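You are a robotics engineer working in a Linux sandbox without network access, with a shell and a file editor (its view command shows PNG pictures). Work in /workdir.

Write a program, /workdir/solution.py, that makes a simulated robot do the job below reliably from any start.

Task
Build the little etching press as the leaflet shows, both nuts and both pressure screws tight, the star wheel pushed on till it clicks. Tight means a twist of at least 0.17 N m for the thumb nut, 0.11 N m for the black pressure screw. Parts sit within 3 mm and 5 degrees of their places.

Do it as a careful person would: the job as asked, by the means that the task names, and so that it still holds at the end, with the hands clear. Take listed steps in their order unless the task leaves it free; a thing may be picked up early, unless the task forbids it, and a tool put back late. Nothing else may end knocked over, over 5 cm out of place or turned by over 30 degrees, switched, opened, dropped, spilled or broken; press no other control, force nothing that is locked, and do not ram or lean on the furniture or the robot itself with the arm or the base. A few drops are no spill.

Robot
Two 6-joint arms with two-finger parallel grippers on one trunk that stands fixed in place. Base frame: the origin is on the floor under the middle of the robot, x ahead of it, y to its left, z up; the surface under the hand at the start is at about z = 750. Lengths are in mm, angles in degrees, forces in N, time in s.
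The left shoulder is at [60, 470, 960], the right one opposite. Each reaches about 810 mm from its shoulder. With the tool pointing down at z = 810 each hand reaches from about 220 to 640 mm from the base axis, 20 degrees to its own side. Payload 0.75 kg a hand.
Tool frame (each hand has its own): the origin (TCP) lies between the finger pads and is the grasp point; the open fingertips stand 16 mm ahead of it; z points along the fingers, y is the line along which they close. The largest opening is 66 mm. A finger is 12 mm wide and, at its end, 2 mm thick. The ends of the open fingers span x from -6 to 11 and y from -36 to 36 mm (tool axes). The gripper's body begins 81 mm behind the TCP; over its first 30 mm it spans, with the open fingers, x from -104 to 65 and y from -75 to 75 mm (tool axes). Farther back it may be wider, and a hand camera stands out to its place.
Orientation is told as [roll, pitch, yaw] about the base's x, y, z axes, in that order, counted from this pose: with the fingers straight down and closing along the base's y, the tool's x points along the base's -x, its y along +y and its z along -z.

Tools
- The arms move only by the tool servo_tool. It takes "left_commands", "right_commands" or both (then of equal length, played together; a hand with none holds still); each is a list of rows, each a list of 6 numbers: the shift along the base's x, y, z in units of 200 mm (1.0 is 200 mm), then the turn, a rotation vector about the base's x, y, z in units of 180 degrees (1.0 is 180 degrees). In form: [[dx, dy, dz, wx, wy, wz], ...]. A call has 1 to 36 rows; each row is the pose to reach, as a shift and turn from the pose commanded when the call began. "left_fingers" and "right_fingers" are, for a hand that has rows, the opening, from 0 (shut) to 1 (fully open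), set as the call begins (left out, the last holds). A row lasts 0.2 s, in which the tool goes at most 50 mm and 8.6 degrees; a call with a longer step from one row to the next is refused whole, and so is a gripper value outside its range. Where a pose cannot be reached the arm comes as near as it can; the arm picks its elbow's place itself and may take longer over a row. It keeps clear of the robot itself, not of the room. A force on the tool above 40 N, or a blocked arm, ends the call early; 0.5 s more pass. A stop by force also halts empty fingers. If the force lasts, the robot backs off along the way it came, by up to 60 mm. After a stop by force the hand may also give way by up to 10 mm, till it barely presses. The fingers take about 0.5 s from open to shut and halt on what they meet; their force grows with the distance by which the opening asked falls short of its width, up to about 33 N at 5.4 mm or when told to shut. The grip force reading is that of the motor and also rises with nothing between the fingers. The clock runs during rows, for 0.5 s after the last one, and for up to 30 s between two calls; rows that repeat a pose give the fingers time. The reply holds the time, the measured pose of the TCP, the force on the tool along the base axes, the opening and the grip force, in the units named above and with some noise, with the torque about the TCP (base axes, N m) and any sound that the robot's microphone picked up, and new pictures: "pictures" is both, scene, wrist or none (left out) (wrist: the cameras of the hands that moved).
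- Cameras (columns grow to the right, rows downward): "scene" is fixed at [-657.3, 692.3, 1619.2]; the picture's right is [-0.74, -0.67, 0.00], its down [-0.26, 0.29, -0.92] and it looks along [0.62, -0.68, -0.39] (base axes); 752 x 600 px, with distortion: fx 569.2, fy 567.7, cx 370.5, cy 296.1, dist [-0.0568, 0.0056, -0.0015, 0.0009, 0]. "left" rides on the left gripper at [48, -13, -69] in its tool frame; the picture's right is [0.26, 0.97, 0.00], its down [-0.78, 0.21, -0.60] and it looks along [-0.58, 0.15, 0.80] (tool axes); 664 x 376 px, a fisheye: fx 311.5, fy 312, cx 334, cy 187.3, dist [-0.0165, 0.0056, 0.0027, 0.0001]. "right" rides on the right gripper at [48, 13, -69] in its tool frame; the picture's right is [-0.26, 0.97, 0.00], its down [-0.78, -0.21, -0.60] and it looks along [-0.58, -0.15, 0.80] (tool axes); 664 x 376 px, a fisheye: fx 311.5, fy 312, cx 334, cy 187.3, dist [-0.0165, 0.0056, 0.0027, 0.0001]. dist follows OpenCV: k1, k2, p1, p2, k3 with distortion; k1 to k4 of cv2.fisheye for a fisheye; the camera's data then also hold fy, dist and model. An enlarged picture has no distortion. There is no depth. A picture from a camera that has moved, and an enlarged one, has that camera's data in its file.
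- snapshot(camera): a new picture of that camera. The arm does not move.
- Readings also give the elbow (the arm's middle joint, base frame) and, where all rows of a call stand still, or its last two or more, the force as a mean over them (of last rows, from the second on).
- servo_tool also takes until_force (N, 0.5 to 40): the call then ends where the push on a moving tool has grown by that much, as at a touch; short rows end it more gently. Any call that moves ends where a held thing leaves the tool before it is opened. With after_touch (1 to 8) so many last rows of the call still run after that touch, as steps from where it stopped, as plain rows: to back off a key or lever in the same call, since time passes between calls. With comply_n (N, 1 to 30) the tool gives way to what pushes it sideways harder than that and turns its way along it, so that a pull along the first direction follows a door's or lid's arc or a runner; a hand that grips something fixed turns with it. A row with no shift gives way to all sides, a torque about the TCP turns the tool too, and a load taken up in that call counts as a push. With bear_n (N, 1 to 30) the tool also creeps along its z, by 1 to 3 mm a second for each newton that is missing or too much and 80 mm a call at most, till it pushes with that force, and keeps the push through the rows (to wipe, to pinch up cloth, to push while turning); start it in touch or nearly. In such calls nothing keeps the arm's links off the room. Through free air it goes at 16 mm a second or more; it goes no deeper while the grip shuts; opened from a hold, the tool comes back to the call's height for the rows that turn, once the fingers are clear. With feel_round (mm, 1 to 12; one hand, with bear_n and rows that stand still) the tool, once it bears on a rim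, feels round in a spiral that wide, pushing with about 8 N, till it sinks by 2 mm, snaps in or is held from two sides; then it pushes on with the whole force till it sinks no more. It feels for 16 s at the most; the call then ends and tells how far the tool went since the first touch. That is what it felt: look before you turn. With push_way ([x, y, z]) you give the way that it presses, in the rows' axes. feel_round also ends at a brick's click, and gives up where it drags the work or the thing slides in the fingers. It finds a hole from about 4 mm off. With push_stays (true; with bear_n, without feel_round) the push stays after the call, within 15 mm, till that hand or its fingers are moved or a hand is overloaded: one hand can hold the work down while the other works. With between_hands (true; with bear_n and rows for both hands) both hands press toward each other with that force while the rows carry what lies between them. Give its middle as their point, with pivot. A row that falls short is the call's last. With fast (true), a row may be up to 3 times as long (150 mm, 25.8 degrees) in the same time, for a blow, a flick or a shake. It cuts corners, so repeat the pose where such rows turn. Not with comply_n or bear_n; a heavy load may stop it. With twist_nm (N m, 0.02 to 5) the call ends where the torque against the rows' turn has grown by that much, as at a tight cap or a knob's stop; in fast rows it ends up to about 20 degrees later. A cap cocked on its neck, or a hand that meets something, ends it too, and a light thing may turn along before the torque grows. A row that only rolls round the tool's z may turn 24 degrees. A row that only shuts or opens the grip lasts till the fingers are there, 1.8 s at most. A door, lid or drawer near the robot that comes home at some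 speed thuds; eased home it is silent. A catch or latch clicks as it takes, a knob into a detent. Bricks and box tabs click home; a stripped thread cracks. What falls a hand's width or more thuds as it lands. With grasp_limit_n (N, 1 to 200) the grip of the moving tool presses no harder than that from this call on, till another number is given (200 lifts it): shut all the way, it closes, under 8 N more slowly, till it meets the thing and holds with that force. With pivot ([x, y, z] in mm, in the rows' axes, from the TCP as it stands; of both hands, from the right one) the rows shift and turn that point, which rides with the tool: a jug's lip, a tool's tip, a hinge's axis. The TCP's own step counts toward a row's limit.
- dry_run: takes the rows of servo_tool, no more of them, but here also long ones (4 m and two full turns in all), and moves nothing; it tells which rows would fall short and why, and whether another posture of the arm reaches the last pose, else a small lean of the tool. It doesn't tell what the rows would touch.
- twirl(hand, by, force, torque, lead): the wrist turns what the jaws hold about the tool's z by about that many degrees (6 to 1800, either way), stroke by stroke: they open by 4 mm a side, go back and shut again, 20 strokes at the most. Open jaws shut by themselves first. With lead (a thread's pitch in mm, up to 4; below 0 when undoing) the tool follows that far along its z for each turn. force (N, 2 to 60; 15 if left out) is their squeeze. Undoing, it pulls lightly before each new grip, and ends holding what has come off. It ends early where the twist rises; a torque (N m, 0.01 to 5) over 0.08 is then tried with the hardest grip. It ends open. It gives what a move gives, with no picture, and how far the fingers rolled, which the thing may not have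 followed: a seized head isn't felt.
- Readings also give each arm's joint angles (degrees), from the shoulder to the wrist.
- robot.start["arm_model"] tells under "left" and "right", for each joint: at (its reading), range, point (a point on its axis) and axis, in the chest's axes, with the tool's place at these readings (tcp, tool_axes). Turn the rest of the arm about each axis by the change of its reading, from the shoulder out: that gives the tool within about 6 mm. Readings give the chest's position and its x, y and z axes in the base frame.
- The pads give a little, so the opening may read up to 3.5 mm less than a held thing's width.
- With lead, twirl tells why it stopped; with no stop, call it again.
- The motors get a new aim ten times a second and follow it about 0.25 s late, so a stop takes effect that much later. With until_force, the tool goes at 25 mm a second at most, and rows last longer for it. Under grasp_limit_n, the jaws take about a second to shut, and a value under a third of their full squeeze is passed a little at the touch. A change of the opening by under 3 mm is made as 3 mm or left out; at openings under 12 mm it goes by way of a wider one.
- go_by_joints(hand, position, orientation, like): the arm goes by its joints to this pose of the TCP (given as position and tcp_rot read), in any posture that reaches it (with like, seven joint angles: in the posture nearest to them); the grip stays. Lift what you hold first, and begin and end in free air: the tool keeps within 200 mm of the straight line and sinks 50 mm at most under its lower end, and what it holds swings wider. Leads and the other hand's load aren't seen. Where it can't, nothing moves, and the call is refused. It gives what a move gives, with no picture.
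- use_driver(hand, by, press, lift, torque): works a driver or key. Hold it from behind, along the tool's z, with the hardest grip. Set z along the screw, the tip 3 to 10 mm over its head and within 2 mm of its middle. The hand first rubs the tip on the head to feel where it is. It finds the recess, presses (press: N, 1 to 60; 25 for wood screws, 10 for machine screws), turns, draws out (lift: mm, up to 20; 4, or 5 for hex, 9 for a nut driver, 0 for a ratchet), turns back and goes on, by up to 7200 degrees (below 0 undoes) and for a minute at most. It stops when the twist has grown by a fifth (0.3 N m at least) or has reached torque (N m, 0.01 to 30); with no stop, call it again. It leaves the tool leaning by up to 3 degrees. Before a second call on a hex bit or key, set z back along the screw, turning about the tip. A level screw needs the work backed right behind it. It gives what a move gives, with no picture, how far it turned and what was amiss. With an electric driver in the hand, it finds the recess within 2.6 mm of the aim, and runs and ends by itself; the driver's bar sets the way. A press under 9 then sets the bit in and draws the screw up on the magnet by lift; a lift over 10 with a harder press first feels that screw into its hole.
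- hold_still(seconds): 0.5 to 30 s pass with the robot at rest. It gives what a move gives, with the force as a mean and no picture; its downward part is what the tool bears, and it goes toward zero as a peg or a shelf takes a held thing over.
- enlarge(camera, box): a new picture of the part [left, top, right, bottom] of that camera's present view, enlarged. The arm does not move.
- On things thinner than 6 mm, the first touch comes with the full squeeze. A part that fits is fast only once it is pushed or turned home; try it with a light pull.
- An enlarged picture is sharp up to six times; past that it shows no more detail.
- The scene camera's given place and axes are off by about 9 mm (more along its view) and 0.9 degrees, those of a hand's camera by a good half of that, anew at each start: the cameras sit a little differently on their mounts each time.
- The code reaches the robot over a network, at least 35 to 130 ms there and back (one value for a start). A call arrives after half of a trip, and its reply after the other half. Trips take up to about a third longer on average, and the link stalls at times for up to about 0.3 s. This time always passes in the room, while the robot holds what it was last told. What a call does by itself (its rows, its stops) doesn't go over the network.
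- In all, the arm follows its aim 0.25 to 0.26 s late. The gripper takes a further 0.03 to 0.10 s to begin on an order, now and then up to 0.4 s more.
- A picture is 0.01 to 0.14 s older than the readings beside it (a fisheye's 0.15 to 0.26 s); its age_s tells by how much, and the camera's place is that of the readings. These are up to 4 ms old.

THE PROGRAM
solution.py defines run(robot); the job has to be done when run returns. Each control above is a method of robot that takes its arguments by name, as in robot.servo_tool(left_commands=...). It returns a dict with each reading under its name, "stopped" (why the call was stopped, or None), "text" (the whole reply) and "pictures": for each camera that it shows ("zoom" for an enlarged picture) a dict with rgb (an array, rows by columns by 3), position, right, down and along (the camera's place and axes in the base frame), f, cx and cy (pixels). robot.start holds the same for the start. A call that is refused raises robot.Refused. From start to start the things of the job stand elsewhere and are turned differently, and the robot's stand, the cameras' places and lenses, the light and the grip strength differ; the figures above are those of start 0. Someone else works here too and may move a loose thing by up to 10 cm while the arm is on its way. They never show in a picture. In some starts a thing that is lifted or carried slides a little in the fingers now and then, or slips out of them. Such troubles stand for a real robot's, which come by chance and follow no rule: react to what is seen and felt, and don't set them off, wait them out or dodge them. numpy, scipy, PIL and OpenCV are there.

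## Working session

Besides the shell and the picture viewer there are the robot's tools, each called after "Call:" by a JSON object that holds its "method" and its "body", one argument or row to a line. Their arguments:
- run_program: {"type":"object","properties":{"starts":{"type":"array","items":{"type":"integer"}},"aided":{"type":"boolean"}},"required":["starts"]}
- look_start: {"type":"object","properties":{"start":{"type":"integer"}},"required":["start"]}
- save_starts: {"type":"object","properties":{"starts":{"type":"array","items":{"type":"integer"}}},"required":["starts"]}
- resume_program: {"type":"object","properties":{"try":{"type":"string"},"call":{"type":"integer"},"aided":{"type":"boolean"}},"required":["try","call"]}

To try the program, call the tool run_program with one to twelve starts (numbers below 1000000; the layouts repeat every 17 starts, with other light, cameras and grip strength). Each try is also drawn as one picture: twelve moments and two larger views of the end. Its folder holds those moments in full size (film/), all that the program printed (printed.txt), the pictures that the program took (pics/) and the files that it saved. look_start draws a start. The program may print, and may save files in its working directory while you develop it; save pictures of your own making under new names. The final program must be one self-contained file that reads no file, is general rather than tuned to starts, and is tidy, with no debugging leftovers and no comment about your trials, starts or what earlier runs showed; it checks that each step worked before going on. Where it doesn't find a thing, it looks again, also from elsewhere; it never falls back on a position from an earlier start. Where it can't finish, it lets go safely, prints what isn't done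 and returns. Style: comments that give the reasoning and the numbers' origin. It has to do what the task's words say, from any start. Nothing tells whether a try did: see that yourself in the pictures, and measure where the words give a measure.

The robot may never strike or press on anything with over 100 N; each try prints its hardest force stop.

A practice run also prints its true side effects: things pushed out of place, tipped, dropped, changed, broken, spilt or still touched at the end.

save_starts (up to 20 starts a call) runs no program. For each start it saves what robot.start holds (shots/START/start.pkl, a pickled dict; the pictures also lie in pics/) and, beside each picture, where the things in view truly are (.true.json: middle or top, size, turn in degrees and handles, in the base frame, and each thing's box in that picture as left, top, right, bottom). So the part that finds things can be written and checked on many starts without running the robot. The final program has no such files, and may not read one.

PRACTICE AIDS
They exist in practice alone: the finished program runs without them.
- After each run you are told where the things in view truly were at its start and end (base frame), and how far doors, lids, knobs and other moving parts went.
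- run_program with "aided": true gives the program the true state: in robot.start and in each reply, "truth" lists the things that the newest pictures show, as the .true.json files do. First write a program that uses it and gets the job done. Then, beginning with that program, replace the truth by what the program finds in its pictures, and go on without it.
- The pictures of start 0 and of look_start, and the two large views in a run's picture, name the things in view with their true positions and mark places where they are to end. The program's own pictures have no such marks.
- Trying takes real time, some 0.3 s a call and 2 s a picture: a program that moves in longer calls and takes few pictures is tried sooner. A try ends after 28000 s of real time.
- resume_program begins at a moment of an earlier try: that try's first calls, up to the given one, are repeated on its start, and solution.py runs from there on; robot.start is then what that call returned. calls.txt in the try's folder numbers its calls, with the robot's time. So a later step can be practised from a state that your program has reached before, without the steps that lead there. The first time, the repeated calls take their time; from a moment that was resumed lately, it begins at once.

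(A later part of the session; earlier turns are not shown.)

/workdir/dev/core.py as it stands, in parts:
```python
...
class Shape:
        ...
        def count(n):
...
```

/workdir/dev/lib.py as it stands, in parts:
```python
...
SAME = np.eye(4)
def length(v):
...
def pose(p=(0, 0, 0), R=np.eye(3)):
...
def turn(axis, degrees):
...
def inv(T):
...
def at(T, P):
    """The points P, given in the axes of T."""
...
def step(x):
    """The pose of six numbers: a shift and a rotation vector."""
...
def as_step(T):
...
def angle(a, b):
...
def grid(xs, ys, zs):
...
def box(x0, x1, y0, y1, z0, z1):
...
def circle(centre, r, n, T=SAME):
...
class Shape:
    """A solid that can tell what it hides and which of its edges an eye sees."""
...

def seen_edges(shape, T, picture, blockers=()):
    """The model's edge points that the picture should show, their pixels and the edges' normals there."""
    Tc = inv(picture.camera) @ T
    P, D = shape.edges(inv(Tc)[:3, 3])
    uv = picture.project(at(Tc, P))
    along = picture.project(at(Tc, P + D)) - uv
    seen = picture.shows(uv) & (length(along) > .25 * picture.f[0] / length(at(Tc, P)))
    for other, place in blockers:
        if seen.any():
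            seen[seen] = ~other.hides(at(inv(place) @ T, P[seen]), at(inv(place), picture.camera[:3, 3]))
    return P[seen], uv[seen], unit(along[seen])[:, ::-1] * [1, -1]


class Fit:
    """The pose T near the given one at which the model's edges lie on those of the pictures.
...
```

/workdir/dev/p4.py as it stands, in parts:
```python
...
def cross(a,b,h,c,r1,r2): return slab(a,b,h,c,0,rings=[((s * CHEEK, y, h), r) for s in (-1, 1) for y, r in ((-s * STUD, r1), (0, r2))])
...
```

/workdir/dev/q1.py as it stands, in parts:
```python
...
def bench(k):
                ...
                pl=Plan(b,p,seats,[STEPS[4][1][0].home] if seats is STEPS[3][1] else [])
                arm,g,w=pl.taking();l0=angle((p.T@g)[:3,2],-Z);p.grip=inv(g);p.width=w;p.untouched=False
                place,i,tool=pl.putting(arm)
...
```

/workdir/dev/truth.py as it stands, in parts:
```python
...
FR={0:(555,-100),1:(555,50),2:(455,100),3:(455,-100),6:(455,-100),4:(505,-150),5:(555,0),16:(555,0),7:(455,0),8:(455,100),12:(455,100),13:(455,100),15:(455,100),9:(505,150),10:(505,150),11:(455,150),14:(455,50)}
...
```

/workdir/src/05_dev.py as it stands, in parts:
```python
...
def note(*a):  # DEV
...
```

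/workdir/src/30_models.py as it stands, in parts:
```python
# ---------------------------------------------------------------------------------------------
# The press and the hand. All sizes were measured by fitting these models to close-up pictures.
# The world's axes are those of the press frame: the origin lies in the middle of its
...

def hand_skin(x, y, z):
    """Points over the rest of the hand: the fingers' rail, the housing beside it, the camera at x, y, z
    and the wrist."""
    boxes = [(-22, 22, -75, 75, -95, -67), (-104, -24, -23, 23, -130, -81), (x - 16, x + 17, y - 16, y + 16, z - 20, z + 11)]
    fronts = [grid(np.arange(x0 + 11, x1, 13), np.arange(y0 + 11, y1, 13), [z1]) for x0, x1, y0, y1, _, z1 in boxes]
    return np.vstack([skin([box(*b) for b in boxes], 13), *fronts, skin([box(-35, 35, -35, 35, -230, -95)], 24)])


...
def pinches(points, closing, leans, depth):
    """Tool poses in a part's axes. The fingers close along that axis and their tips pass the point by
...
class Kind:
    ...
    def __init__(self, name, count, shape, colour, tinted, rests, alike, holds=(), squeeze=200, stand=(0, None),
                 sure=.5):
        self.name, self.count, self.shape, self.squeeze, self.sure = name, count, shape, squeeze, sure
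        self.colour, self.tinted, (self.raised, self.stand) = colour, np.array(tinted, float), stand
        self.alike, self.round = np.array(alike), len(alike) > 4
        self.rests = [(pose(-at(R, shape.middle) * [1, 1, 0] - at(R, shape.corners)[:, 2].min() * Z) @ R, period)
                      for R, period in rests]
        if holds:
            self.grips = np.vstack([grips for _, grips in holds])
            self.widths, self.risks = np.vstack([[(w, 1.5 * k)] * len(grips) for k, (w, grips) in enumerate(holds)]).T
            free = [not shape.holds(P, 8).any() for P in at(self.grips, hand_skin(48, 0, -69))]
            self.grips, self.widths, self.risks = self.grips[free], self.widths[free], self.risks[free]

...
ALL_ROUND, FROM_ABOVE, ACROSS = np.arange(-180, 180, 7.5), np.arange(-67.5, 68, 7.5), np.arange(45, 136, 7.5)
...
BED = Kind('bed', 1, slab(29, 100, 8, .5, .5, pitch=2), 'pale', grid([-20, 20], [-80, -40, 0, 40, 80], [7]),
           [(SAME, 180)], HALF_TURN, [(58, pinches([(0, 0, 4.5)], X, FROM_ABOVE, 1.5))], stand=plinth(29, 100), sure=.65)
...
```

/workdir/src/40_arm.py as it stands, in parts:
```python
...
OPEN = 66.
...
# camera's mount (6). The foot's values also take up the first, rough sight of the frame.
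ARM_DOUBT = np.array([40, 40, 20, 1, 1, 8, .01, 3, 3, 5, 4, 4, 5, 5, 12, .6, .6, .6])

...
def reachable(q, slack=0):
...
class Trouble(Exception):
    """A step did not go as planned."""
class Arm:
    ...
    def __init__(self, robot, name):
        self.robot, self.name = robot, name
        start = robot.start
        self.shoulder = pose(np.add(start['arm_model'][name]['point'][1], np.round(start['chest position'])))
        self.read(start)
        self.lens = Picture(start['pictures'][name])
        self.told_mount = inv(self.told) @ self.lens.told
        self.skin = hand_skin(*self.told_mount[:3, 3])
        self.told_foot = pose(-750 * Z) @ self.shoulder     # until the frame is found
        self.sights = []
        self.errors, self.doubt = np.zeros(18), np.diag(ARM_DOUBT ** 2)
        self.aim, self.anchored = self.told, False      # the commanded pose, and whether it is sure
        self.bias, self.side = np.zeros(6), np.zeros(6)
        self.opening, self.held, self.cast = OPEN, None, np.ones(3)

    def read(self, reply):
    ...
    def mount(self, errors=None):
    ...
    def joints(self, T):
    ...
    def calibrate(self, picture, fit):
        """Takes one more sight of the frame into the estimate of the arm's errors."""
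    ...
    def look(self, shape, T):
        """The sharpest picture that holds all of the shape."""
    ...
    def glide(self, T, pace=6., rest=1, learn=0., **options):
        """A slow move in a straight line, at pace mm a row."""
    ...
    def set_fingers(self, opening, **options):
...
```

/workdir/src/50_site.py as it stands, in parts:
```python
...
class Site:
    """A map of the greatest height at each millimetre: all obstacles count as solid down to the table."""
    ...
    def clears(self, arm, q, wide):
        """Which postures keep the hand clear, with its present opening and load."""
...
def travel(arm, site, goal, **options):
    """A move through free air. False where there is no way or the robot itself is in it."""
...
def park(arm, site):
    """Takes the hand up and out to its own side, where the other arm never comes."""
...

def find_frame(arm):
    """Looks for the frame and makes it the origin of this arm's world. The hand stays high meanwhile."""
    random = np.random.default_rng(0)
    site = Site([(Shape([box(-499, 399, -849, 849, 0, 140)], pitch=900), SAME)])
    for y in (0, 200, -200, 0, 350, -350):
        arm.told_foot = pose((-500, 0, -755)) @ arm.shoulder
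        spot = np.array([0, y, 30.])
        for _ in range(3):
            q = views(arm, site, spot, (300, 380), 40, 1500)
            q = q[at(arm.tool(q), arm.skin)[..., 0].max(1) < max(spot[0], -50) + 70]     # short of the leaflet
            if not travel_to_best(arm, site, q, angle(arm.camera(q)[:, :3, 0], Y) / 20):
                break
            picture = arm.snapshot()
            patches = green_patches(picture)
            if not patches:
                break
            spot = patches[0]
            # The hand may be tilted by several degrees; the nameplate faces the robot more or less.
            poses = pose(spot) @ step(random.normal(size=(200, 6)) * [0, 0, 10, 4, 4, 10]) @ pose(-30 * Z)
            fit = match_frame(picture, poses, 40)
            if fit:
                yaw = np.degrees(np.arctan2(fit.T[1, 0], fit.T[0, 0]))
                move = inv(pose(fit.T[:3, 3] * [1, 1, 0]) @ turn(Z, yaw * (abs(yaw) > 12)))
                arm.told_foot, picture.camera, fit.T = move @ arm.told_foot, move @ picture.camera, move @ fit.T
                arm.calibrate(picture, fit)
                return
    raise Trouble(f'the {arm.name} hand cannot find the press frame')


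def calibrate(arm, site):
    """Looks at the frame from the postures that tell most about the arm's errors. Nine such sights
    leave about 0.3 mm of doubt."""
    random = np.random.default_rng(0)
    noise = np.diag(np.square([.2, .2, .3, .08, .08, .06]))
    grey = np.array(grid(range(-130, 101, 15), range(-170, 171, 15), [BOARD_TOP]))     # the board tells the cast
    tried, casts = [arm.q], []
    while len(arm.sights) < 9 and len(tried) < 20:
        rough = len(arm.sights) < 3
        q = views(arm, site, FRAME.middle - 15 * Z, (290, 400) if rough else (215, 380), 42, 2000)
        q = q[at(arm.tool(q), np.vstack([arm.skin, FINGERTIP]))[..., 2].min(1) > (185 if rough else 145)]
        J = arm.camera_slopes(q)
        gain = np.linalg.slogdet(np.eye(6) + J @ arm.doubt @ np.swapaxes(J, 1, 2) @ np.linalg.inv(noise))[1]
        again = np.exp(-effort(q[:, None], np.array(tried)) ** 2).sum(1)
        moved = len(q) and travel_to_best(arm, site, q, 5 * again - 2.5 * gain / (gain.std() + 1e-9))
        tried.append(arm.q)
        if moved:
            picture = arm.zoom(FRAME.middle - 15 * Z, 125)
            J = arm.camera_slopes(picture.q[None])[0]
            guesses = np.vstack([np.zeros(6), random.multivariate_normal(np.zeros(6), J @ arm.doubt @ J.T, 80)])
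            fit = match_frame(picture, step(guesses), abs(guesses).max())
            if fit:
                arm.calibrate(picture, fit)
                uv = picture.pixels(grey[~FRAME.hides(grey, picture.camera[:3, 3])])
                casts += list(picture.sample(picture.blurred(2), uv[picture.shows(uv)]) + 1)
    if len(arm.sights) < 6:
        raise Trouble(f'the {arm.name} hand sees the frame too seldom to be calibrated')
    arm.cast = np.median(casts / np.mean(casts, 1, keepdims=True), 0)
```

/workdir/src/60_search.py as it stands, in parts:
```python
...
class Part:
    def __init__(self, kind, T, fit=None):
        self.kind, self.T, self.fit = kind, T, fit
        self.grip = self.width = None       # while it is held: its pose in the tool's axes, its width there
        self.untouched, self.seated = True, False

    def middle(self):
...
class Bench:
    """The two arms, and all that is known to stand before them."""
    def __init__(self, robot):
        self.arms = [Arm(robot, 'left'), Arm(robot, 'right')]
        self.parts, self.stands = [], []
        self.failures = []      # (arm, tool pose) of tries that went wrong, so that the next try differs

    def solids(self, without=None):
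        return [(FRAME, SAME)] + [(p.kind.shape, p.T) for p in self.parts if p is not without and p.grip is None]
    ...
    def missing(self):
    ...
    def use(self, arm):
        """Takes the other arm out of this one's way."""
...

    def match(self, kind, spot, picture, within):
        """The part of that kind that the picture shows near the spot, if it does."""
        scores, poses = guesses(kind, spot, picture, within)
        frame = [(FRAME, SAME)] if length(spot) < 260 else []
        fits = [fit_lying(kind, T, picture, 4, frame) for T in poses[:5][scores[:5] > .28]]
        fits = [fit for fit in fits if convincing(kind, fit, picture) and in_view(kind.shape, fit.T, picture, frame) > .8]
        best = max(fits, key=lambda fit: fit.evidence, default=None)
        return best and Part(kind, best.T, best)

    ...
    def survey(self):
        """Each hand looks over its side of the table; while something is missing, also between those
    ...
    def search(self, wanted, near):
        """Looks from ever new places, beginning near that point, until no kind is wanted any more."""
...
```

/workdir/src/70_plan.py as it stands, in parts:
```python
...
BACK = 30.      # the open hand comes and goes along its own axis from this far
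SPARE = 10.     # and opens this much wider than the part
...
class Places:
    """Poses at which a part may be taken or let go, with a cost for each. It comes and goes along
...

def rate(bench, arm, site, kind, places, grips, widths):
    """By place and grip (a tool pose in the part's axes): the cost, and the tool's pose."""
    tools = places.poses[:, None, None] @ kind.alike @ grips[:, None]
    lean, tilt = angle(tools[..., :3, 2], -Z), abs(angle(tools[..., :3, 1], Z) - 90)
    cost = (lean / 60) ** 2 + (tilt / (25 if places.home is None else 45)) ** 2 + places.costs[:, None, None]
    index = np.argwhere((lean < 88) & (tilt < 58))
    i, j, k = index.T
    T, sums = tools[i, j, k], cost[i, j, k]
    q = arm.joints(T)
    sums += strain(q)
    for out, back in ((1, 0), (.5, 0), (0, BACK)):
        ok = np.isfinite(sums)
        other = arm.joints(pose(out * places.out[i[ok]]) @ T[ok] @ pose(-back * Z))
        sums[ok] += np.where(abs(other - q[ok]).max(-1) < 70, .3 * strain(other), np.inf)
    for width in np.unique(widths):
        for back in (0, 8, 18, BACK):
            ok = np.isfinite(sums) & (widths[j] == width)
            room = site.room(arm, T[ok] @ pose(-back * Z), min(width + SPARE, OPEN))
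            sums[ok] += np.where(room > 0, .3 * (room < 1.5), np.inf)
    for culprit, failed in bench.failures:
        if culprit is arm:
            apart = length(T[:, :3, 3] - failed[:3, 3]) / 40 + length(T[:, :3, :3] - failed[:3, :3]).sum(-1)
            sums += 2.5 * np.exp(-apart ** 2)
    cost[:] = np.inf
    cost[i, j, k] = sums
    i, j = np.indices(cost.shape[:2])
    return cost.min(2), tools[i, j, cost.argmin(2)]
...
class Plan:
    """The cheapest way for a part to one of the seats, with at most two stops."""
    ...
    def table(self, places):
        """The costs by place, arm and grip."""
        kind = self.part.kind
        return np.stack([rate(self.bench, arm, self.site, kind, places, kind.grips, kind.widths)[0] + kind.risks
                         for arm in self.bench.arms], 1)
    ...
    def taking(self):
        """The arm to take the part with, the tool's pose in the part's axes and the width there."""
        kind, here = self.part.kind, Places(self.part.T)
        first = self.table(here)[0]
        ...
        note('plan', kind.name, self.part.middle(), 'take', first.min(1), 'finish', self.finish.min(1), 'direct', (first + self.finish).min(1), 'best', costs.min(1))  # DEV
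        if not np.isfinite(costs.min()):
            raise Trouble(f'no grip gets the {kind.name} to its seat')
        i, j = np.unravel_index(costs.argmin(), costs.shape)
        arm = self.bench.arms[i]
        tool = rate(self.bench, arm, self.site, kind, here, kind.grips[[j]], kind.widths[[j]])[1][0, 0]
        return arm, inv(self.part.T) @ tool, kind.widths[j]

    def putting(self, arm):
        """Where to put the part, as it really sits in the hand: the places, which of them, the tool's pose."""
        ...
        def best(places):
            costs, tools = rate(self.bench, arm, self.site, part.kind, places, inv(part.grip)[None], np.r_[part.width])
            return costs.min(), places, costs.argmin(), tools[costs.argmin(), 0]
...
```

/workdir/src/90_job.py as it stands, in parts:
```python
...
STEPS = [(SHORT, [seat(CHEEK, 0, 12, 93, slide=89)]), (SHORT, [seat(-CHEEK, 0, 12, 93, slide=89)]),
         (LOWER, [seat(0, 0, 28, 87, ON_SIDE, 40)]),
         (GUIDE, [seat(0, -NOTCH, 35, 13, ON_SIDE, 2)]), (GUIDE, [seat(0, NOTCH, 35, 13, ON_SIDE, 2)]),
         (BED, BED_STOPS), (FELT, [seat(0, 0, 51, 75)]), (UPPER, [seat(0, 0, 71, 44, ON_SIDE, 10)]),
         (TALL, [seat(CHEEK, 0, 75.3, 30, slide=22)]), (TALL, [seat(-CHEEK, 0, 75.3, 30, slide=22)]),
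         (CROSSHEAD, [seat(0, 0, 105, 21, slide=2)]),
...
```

```bash
cd /workdir; python - <<'E'
def sub(f,a,b,n=1):
    s=open(f).read(); assert s.count(a)>=1,(f,a); open(f,'w').write(s.replace(a,b) if n==0 else s.replace(a,b,n))
f='src/30_models.py'
sub(f,'''def hand_skin(x, y, z):
    """Points over the rest of the hand: the fingers' rail, the housing beside it, the camera at x, y, z
    and the wrist."""
    boxes = [(-22, 22, -75, 75, -95, -67), (-104, -24, -23, 23, -130, -81), (x - 16, x + 17, y - 16, y + 16, z - 20, z + 11)]
''','''def hand_skin(*cameras):
    """Points over the rest of the hand: the fingers' rail, the housing beside it, the camera's cube
    round each of its possible places, and the wrist."""
    cube = np.c_[np.min(cameras, 0) - (15, 15, 20), np.max(cameras, 0) + (15, 15, 10)].ravel()
    boxes = [(-22, 22, -75, 75, -95, -67), (-104, -24, -23, 23, -130, -81), cube]
''')
sub(f,"hand_skin(48, 0, -69)","hand_skin((48, 0, -69))")
f='src/40_arm.py'
sub(f,"hand_skin(*self.told_mount[:3, 3])","hand_skin(self.told_mount[:3, 3])")
sub(f,"[40, 40, 20, 1, 1, 8, .01, 3, 3,","[40, 40, 20, 1, 1, 8, .01, 1.2, 1.2,")
sub(f,"pose(-750 * Z) @ self.shoulder     # until the frame is found","pose((-500, 0, -760)) @ self.shoulder      # a guess until the frame is found")
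f='src/50_site.py'
sub(f,"""    arm.cast = np.median(""","""    arm.skin = hand_skin(arm.told_mount[:3, 3], arm.mount()[:3, 3])
    arm.cast = np.median(""")
sub(f,"""    for y in (0, 200, -200, 0, 350, -350):
        arm.told_foot = pose((-500, 0, -755)) @ arm.shoulder
""","""    for y in (0, 200, -200, 0, 350, -350):
""")
sub(f,"""    site = Site([(Shape([box(-499, 399, -849, 849, 0, 140)], pitch=900), SAME)])
    for y""","    for y")
sub(f,"def find_frame(arm):","def find_frame(arm, site):")
sub(f," The hand stays high meanwhile.","")
f='src/60_search.py'
sub(f,"self.untouched, self.seated = True, False\n","self.untouched, self.seated, self.entry = True, False, 12.      # entry: see Places\n")
sub(f,'''    def match(self''','''    def get_bearings(self):
        """Until the frame is found, the hands stay over anything that could stand on the table."""
        unknown = Site([(Shape([box(-499, 399, -849, 849, 0, 140)], pitch=900), SAME)])
        for arm, other in zip(self.arms[::-1], self.arms):
            park(other, unknown)
            find_frame(arm, unknown)
            calibrate(arm, self.site())

    def match(self''')
f='src/70_plan.py'
sub(f,"def rate(bench, arm, site, kind, places, grips, widths):","def rate(bench, arm, site, alike, places, grips, widths):")
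sub(f,"@ kind.alike @ grips","@ alike @ grips")
sub(f,"self.site, kind, ","self.site, kind.alike, ",0)
sub(f,"self.site, part.kind, ","self.site, part.kind.alike, ")
sub(f,"here = self.part.kind, Places(self.part.T)","here = self.part.kind, Places(self.part.T, self.part.entry)")
sub(f,'''"""The arm to take the part with, the tool's pose in the part's axes and the width there."""''','''"""The cost, the arm to take the part with, the tool's pose in the part's axes, the width there."""''')
sub(f,"""        if not np.isfinite(costs.min()):
            raise Trouble(f'no grip gets the {kind.name} to its seat')
""","")
sub(f,"return arm, inv(self.part.T) @ tool","return costs.min(), arm, inv(self.part.T) @ tool")
sub('dev/q1.py',"arm,g,w=pl.taking()","c,arm,g,w=pl.taking()")
E
cat > src/80_handling.py <<'E'


# ---------------------------------------------------------------------------------------------
# Taking and putting.
# ---------------------------------------------------------------------------------------------
def misfit(kind, T, goal):
    """How far the part at T is from the goal, in mm and degrees, whichever way round it lies."""
    turned = length(as_step(inv(goal @ kind.alike) @ T)[:, 3:]).min()
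    if kind.round:
        turned = angle((goal @ kind.alike)[:, :3, 2], T[:3, 2]).min()
    return length(at(T, kind.shape.middle) - at(goal, kind.shape.middle)), turned


def locate(bench, arm, part, doubt):
    """Looks at a lying part from where the hand is, and corrects its pose. False if it is not there."""
    kind = part.kind
    picture = arm.look(kind.shape, part.T)
    blockers = bench.blockers(part, picture)
    fits = [Fit(kind.shape, part.T, [picture], doubt * np.array([1, 1, 1, 1, 1, 1.5]), span, blockers) for span in (1, doubt)]
    if max(fit.score for fit in fits) < .62 and doubt > 2:
        again = bench.match(kind, part.middle(), picture, 15)
        fits += [again.fit] if again else []
    fit = max(fits, key=lambda fit: fit.score)
    note('  locate', kind.name, [round(float(f.score), 2) for f in fits], fit.weakest, fit.count, 'moved', as_step(inv(part.T) @ fit.T), 'at', at(fit.T, kind.shape.middle), truth(arm, kind, fit.T))  # DEV
    keep(picture, kind.shape, fit.T, 'locate', blockers)  # DEV
    if fit.score < kind.sure - .08 or fit.count < 30:
        return False
    part.T, part.fit = fit.T, fit
    return True


def inspect(bench, arm):
    """Finds how the part sits in the hand. The pads centre it and square it; it may slide or swing between them."""
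    part, shape = arm.held, arm.held.kind.shape
    if arm.width < part.width - 6:
        raise Trouble(f'the {part.kind.name} has left the hand')
    picture = arm.look(shape, arm.tool() @ part.grip)
    tool = arm.tool(picture.q)
    part.T = tool @ part.grip
    blockers, fits = bench.blockers(part, picture), []
    for slips in ([(0, 0, 0)], grid([-4, 0, 4], [-4, 0, 4], [-24, -12, 0, 12, 24])):
        for x, z, swing in slips:
            T = tool @ pose((x, 0, z + 10)) @ turn(Y, swing) @ pose(-10 * Z) @ part.grip
            fits += [Fit(shape, T, [picture], [3, 1, 3, 2.5, 7, 2.5], span, blockers, axes=tool) for span in (.7, 2.5)]
        fit = max(fits, key=lambda fit: fit.score)
        if fit.score > part.kind.sure + .05:
            break
    note('  inspect', part.kind.name, len(fits), fit.score, fit.count, 'slid', as_step(inv(tool) @ fit.T @ inv(part.grip)), 'w', arm.width, 'at', at(fit.T, shape.middle), truth(arm, part.kind, fit.T))  # DEV
    keep(picture, shape, fit.T, 'inspect', blockers)  # DEV
    if fit.score < .4:
        raise Trouble(f'the {part.kind.name} cannot be made out in the hand')
    part.T, part.grip = fit.T, inv(tool) @ fit.T


def let_go(arm, width):
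    """Opens a little and draws the hand back along its own axis."""
    arm.set_fingers(min(width + SPARE, OPEN))
    if arm.held:
        arm.held.grip = None
    arm.held, arm.bias = None, arm.bias * .5
    arm.glide(arm.tool() @ pose(-BACK * Z), rest=4)


def grasp(bench, arm, part, grip, width):
    """Comes to the part along the tool's axis, looking twice on the way, and shuts the fingers on it."""
    kind, site, planned = part.kind, bench.site(), part.T
    bench.use(arm).set_fingers(min(width + SPARE, OPEN), grasp_limit_n=kind.squeeze)

    def short_of(back):
        return part.T @ grip @ pose(-back * Z)

    for back in (2 * BACK, BACK):
        line = arm.joints(np.array([short_of(b) for b in (BACK, back)]))
        if reachable(line).all() and np.ptp(line, axis=0).max() < 70 and site.clears(arm, line, False).all() \
                and travel(arm, site, line[-1]):
            break
    else:
        raise Trouble(f'there is no way to the {kind.name}')
    for back, doubt in ((20, 4), (7, 1.5)):
        if not locate(bench, arm, part, doubt):
            bench.lose(part)
            raise Trouble(f'the {kind.name} is not where it was')
        if length(as_step(inv(planned @ grip) @ part.T @ grip)) > 14:
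            raise Trouble(f'the {kind.name} lies otherwise than was planned for')
        arm.glide(short_of(back), 8, rest=4, learn=.7)
        note('  near', back, as_step(inv(short_of(back)) @ arm.tool()))  # DEV
    arm.glide(short_of(0), 4, rest=3)
    note('  at', as_step(inv(short_of(0)) @ arm.tool()))  # DEV
    arm.set_fingers(0)
    arm.opening = width
    note('  shut', arm.width, width, arm.reply[arm.name + '_grasp_force'], as_step(inv(short_of(0)) @ arm.tool()))  # DEV
    if not -5 < arm.width - width < 2.5:
        let_go(arm, max(width, arm.width))
        raise Trouble(f'the fingers have not shut squarely on the {kind.name}')
    if part.untouched and kind.raised:
        bench.stands.append((kind.stand, part.T))
    part.grip, part.width, part.untouched, arm.held = inv(arm.tool()) @ part.T, width, False, part


def take(bench, arm, part, grip, width):
    grasp(bench, arm, part, grip, width)
    arm.glide(pose((part.entry + 14) * Z) @ arm.tool(), rest=4, learn=.7)
    inspect(bench, arm)


def line_up(bench, arm, plan):
    """Brings the held part before its place. Gives the places, the part's goal and its entry there."""
    part = arm.held
    for _ in range(3):
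        places, i, tool = plan.putting(arm)
        bench.trying = arm, tool
        goal = tool @ part.grip
        if not travel(arm, plan.site, arm.joints(pose(places.out[i]) @ tool)):
            raise Trouble(f'there is no way to bring the {part.kind.name}')
        inspect(bench, arm)
        if length(as_step(inv(tool) @ goal @ inv(part.grip))) < 4:
            return places, goal, length(places.out[i]) - 14
    raise Trouble(f'the {part.kind.name} keeps sliding in the fingers')


def insert(arm, goal, entry, way):
    """Moves the held part in along the way. The joints' play leaves each move a little off, so the
    part nears the mouth in ever shorter moves, each of which takes out what the last one missed."""
    part = arm.held

    def move(out, learn):
        arm.glide(pose(out * way) @ goal @ inv(part.grip), 5, rest=3, learn=learn)
        off = at(arm.tool() @ part.grip, part.kind.shape.middle) - at(goal, part.kind.shape.middle) - out * way
        note('    in', out, off, as_step(arm.tool() @ part.grip @ inv(goal))[3:], np.array(arm.reply[arm.name + '_wrist_force']))  # DEV
        return off @ way, length(np.cross(off, way))

    for out in (9, 6, 4, 3, 2.5, 2):
        if move(entry + out, .7)[1] < .5 and out < 5:
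            break
    for out in [*np.arange(entry - 7, 4, -22), .3]:
        if move(out, .3)[0] > 2.5 and move(out - 2, .3)[0] > 4:
            arm.glide(pose((entry + 14) * way) @ goal @ inv(part.grip), rest=4)
            raise Trouble(f'the {part.kind.name} does not go in')


def put(bench, arm, plan):
    """Puts the held part where the plan says. True if that is its seat and it is seen to sit there."""
    part = arm.held
    places, goal, entry = line_up(bench, arm, plan)
    insert(arm, goal, entry, places.way)
    let_go(arm, part.width)
    part.T, part.entry = goal, entry
    if places.home is not None:
        alike = places.home @ part.kind.alike
        part.T = alike[length(as_step(inv(alike) @ goal)[:, 3:]).argmin()]
        part.entry += goal[2, 3] - part.T[2, 3]
    seen = locate(bench, arm, part, 2)
    if places.home is not None:
        note('  seated', seen, misfit(part.kind, part.T, places.home))  # DEV
        part.seated = True
    return part.seated


def recover(bench):
    """After trouble: notes what has left a hand."""
    for arm in bench.arms:
        if arm.held:
            arm.read(arm.robot.hold_still(seconds=.5))
            if arm.width < arm.held.width - 6:
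                arm.held.T = arm.tool() @ arm.held.grip
                bench.lose(arm.held)
                arm.held = None
                arm.set_fingers(20)
    if bench.trying:
        bench.failures.append(bench.trying)
    bench.trying = None


def install(bench, kind, seats, shelves=(), finish=put):
    """Gets a part of that kind into one of the seats, by as many moves and tries as it takes."""
    for _ in range(14):
        try:
            arm = next((arm for arm in bench.arms if arm.held), None)
            plans = [Plan(bench, part, seats, shelves) for part in ([arm.held] if arm else bench.loose(kind))]
            plan = plans[0]
            if not arm:
                (cost, arm, grip, width), plan = min(((p.taking(), p) for p in plans), key=lambda pair: pair[0][0])
                if not np.isfinite(cost):
                    bench.lose(plan.part)
                    raise Trouble(f'no grip gets the {kind.name} to its seat')
                bench.trying = arm, plan.part.T @ grip
                note('take', arm.name, kind.name, 'lean', angle((plan.part.T @ grip)[:3, 2], -Z), 't', arm.reply['t'])  # DEV
                take(bench, arm, plan.part, grip, width)
            if finish(bench, arm, plan):
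                return plan.part
        except Trouble as trouble:
            note('TROUBLE', trouble)  # DEV
            reason = trouble
            recover(bench)
    raise Trouble(f'the {kind.name} is not in place')
E
python - <<'E'
def sub(f,a,b,n=1):
    s=open(f).read(); assert s.count(a)>=1,(f,a); open(f,'w').write(s.replace(a,b) if n==0 else s.replace(a,b,n))
f='/workdir/src/60_search.py'
sub(f,"so that the next try differs\n","so that the next try differs\n        self.trying, self.lost_at = None, np.zeros(3)\n")
open(f,'a').write('''
    def lose(self, part):
        self.parts.remove(part)
        self.lost_at = part.middle()

    def loose(self, kind):
        """The parts of that kind that are yet to be built in, the surest ones if too many were seen.
        It searches for them first if need be."""
        self.search(lambda: [kind] if kind in self.missing() else [], self.lost_at)
        parts = [p for p in self.parts if p.kind is kind]
        parts = [p for p in sorted(parts, key=lambda p: -p.fit.score - p.seated)[:kind.count] if not p.seated]
        if not parts:
            raise Trouble(f'the {kind.name} is nowhere to be seen')
        return parts
''')
f='/workdir/src/90_job.py'
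open(f,'a').write('''

def centre_bed(bench, bed):
    """The posts leave no room for fingers at the bed's middle, so it is put on its rollers off centre,
    taken anew near its outer end and rolled home."""
    home = pose((0, 0, 43)) @ turn(Z, 180 * (bed.T[0, 0] < 0))
    grips = pinches(grid([0], [-72, -60, 60, 72], [4.5]), X, FROM_ABOVE, 1.5)
    for _ in range(5):
        try:
            site, ends = bench.site(bed), Places([bed.T, home], entry=0)
            costs = np.array([rate(bench, arm, site, SAME[None], ends, grips, np.full(len(grips), 58))[0].sum(0)
                              for arm in bench.arms])
            i, j = np.unravel_index(costs.argmin(), costs.shape)
            if not np.isfinite(costs.min()):
                break
            arm = bench.arms[i]
            bench.trying = arm, bed.T @ grips[j]
            grasp(bench, arm, bed, grips[j], 58)
            inspect(bench, arm)
            for share in (.6, .6, .6, 1):
                level = pose((0, 0, bed.T[2, 3] - 43)) @ home
                here = arm.tool() @ bed.grip
                arm.glide(here @ step(share * as_step(inv(here) @ level)) @ inv(bed.grip), 4, rest=3, learn=.5)
                note('    roll', as_step(arm.tool() @ bed.grip))  # DEV
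            bed.T = arm.tool() @ bed.grip
            let_go(arm, 58)
            if locate(bench, arm, bed, 2) and np.all(np.less(misfit(BED, bed.T, home), (1.8, 1.5))):
                return
        except Trouble as trouble:
            note('TROUBLE', trouble)  # DEV
            recover(bench)
    raise Trouble('the bed is not centred')
''')
open('/workdir/src/05_dev.py','a').write('''def truth(arm, kind, T):  # DEV
    import sys; sys.path.insert(0, '/workdir/dev'); import devaid  # DEV
    return devaid.truth(arm, kind, T)  # DEV
def keep(*a):  # DEV
    import sys; sys.path.insert(0, '/workdir/dev'); import devaid  # DEV
    return devaid.keep(globals(), *a)  # DEV
''')
E
cat > dev/devaid.py <<'E'
import os,pickle,numpy as np,cv2
from truth import FR
N=[0];LAST={}
def start(): return int(os.getcwd().split('start')[-1].split('_')[0])
class Proxy:
    def __init__(s,r): s.r=r;s.start=r.start;s.Refused=r.Refused;s.n=0
    def __getattr__(s,k):
        f=getattr(s.r,k)
        def g(**a):
            s.n+=1;o=f(**a)
            if o.get('pictures'): LAST['truth']=o.get('truth')
            return o
        return g
def truth(arm,kind,T):
    t=LAST.get('truth')
    if not t: return ''
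    if isinstance(t,dict): t=t.get('things',t)
    m=T[:3,:3]@kind.shape.middle+T[:3,3];o=np.array([*FR[start()%17],765])
    c=[(np.linalg.norm(np.array(x['centre'])-o-m),i) for i,x in enumerate(t) if kind.name in x['name'] and 'centre' in x]
    if not c: return 'TRUE none'
    x=t[min(c)[1]];return 'TRUE %s yaw %s tilt %s'%((np.array(x['centre'])-o).astype(int),x.get('yaw'),x.get('tilt'))
def keep(G,p,shape,T,tag,blockers=()):
    k=460/p.rgb.shape[0];I=cv2.resize(p.rgb,None,fx=k,fy=k,interpolation=cv2.INTER_AREA)
    for u in G['seen_edges'](shape,T,p,blockers)[1]: cv2.circle(I,tuple(np.round(((u+.5)*k-.5)*8).astype(int)),5,(0,255,255),-1,cv2.LINE_AA,3)
    N[0]+=1;cv2.imwrite('k%03d_%s.jpg'%(N[0],tag),I[:,:,::-1]);G['note']('     pic',N[0])
def save(b,name):
    r=b.arms[0].robot
    st=dict(n=r.n,arms=[{k:v for k,v in vars(a).items() if k not in('robot','reply','lens','held')} for a in b.arms],
        parts=[(p.kind.name,{k:v for k,v in vars(p).items() if k not in('kind','fit')},p.fit.score) for p in b.parts],
        stands=[T for s,T in b.stands],start={k:v for k,v in r.start.items()},held=[b.parts.index(a.held) if a.held else None for a in b.arms])
    pickle.dump(st,open(name+'.pkl','wb'));return r.n
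def load(G,robot,f):
    st=pickle.load(open(f,'rb'));r=Proxy(robot);now=r.start;r.start=st['start'];b=G['Bench'](r);r.n=st['n']
    class F: pass
    for n,v,s in st['parts']:
        p=G['Part']([k for k in G['KINDS'] if k.name==n][0],None,F());p.fit.score=s;vars(p).update(v);b.parts.append(p)
    for a,v,h in zip(b.arms,st['arms'],st['held']):
        vars(a).update(v);a.reply=now;a.held=None if h is None else b.parts[h]
    return b
E
cat > dev/x_job.py <<'E'
def run(robot):
    import sys;sys.path.insert(0,'/workdir/dev');import devaid
    b=Bench(devaid.Proxy(robot))
    b.get_bearings();b.survey();note('SAVED',devaid.save(b,'s0'))
    for p in b.parts: note(p.kind.name,p.middle(),p.fit.score)
    try:
        for n,(kind,seats) in enumerate(STEPS[:11]):
            part=install(b,kind,seats,[STEPS[4][1][0].home] if n==3 else [])
            if kind is BED: centre_bed(b,part)
            note('SAVED',n+1,devaid.save(b,'s%d'%(n+1)))
    except Trouble as t: print('FAILED',t)
    for a in b.arms: park(a,b.site())
E
cd dev; python build.py x_job.py; python -c "import lib"
```

```text
(no output)
```

Call:
{"method": "run_program", "body": {
  "starts": [2,5],
  "aided": true
}}

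```text
start 2: the program ran to its end; ended at 436 s after 377 calls; force stops 0; side effects: none; picture: runs/016_start2/film.png
truly, at the start (base frame, mm): short bearing block middle [323.0, 189.0, 766.0], turned -3.0 degrees; tall bearing block middle [245.0, -200.0, 773.0], turned 62.0 degrees; guide roller middle [380.0, 390.0, 775.0], turned -90.0 degrees; short bearing block middle [294.0, 376.0, 766.0], turned 104.0 degrees; tall bearing block middle [265.0, 14.0, 773.0], turned 177.0 degrees; guide roller middle [380.0, 455.0, 775.0], turned -90.0 degrees; lower roller middle [385.0, 300.0, 782.0], turned -90.0 degrees; long-shafted roller middle [384.0, -100.0, 782.0], turned -90.0 degrees; little press bed middle [510.0, 380.0, 773.0], turned -90.0 degrees; felt pad middle [285.0, 100.0, 772.0], turned -90.0 degrees; crosshead middle [400.0, -195.0, 773.0], turned -90.0 degrees; thumb nut middle [250.0, -266.0, 767.0], turned -4.0 degrees; thumb nut middle [294.0, -56.0, 767.0], turned 1.0 degrees; black pressure screw middle [334.0, -253.0, 774.0], turned 146.0 degrees; black pressure screw middle [503.0, -316.0, 774.0], turned -135.0 degrees; little star wheel middle [583.0, -173.0, 771.0], turned 0.0 degrees
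truly, at the end (base frame, mm): short bearing block middle [494.0, 100.0, 782.0], turned -90.0 degrees; tall bearing block middle [245.0, -200.0, 773.0], turned 62.0 degrees; guide roller middle [380.0, 390.0, 775.0], turned -90.0 degrees; short bearing block middle [294.0, 376.0, 766.0], turned 104.0 degrees; tall bearing block middle [265.0, 14.0, 773.0], turned 177.0 degrees; guide roller middle [380.0, 455.0, 775.0], turned -90.0 degrees; lower roller middle [385.0, 300.0, 782.0], turned -90.0 degrees; long-shafted roller middle [384.0, -100.0, 782.0], turned -90.0 degrees; little press bed middle [510.0, 380.0, 773.0], turned -90.0 degrees; felt pad middle [285.0, 100.0, 772.0], turned -90.0 degrees; crosshead middle [400.0, -195.0, 773.0], turned -90.0 degrees; thumb nut middle [250.0, -266.0, 767.0], turned -4.0 degrees; thumb nut middle [294.0, -56.0, 767.0], turned 1.0 degrees; black pressure screw middle [335.0, -252.0, 775.0], turned 62.0 degrees; black pressure screw middle [505.0, -318.0, 775.0], turned -48.0 degrees; little star wheel middle [583.0, -175.0, 771.0], turned 0.0 degrees
FAILED the short bearing block is not in place

start 5: the program ran to its end; ended at 1109 s after 706 calls; force stops 0; side effects: minipress high1 is still touched; picture: runs/016_start5/film.png
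truly, at the start (base frame, mm): short bearing block middle [343.0, 143.0, 766.0], turned -9.0 degrees; tall bearing block middle [365.0, -444.0, 759.0], turned 39.0 degrees; guide roller middle [480.0, 290.0, 775.0], turned -90.0 degrees; short bearing block middle [371.0, 341.0, 766.0], turned -78.0 degrees; tall bearing block middle [469.0, -155.0, 773.0], turned 23.0 degrees; guide roller middle [480.0, 355.0, 775.0], turned -90.0 degrees; lower roller middle [485.0, 200.0, 782.0], turned -90.0 degrees; long-shafted roller middle [484.0, -200.0, 782.0], turned -90.0 degrees; little press bed middle [610.0, 280.0, 773.0], turned -90.0 degrees; felt pad middle [385.0, 0.0, 772.0], turned -90.0 degrees; crosshead middle [500.0, -295.0, 773.0], turned -90.0 degrees; thumb nut middle [458.0, -397.0, 767.0], turned 167.0 degrees; thumb nut middle [441.0, -110.0, 767.0], turned 156.0 degrees; black pressure screw middle [625.0, -423.0, 774.0], turned -124.0 degrees; black pressure screw middle [575.0, -150.0, 774.0], turned -91.0 degrees; little star wheel middle [632.0, -332.0, 778.0], turned -178.0 degrees
truly, at the end (base frame, mm): short bearing block middle [594.0, -1.0, 782.0], turned 90.0 degrees; tall bearing block middle [346.0, -522.0, 1018.0], turned 83.0 degrees; guide roller middle [556.0, -72.0, 799.0], turned -90.0 degrees; short bearing block middle [516.0, -1.0, 782.0], turned -90.0 degrees; tall bearing block middle [469.0, -155.0, 773.0], turned 23.0 degrees; guide roller middle [556.0, 71.0, 799.0], turned -90.0 degrees; lower roller middle [557.0, 0.0, 792.0], turned -90.0 degrees; long-shafted roller middle [545.0, -1.0, 835.0], turned -90.0 degrees; little press bed middle [554.0, 1.0, 811.0], turned -89.0 degrees; felt pad middle [554.0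, 1.0, 818.0], turned -90.0 degrees; crosshead middle [500.0, -295.0, 773.0], turned -90.0 degrees; thumb nut middle [458.0, -397.0, 767.0], turned 167.0 degrees; thumb nut middle [441.0, -110.0, 767.0], turned 156.0 degrees; black pressure screw middle [627.0, -424.0, 775.0], turned -34.0 degrees; black pressure screw middle [578.0, -150.0, 775.0], turned -2.0 degrees; little star wheel middle [632.0, -332.0, 778.0], turned -178.0 degrees
FAILED the tall bearing block is not in place
```

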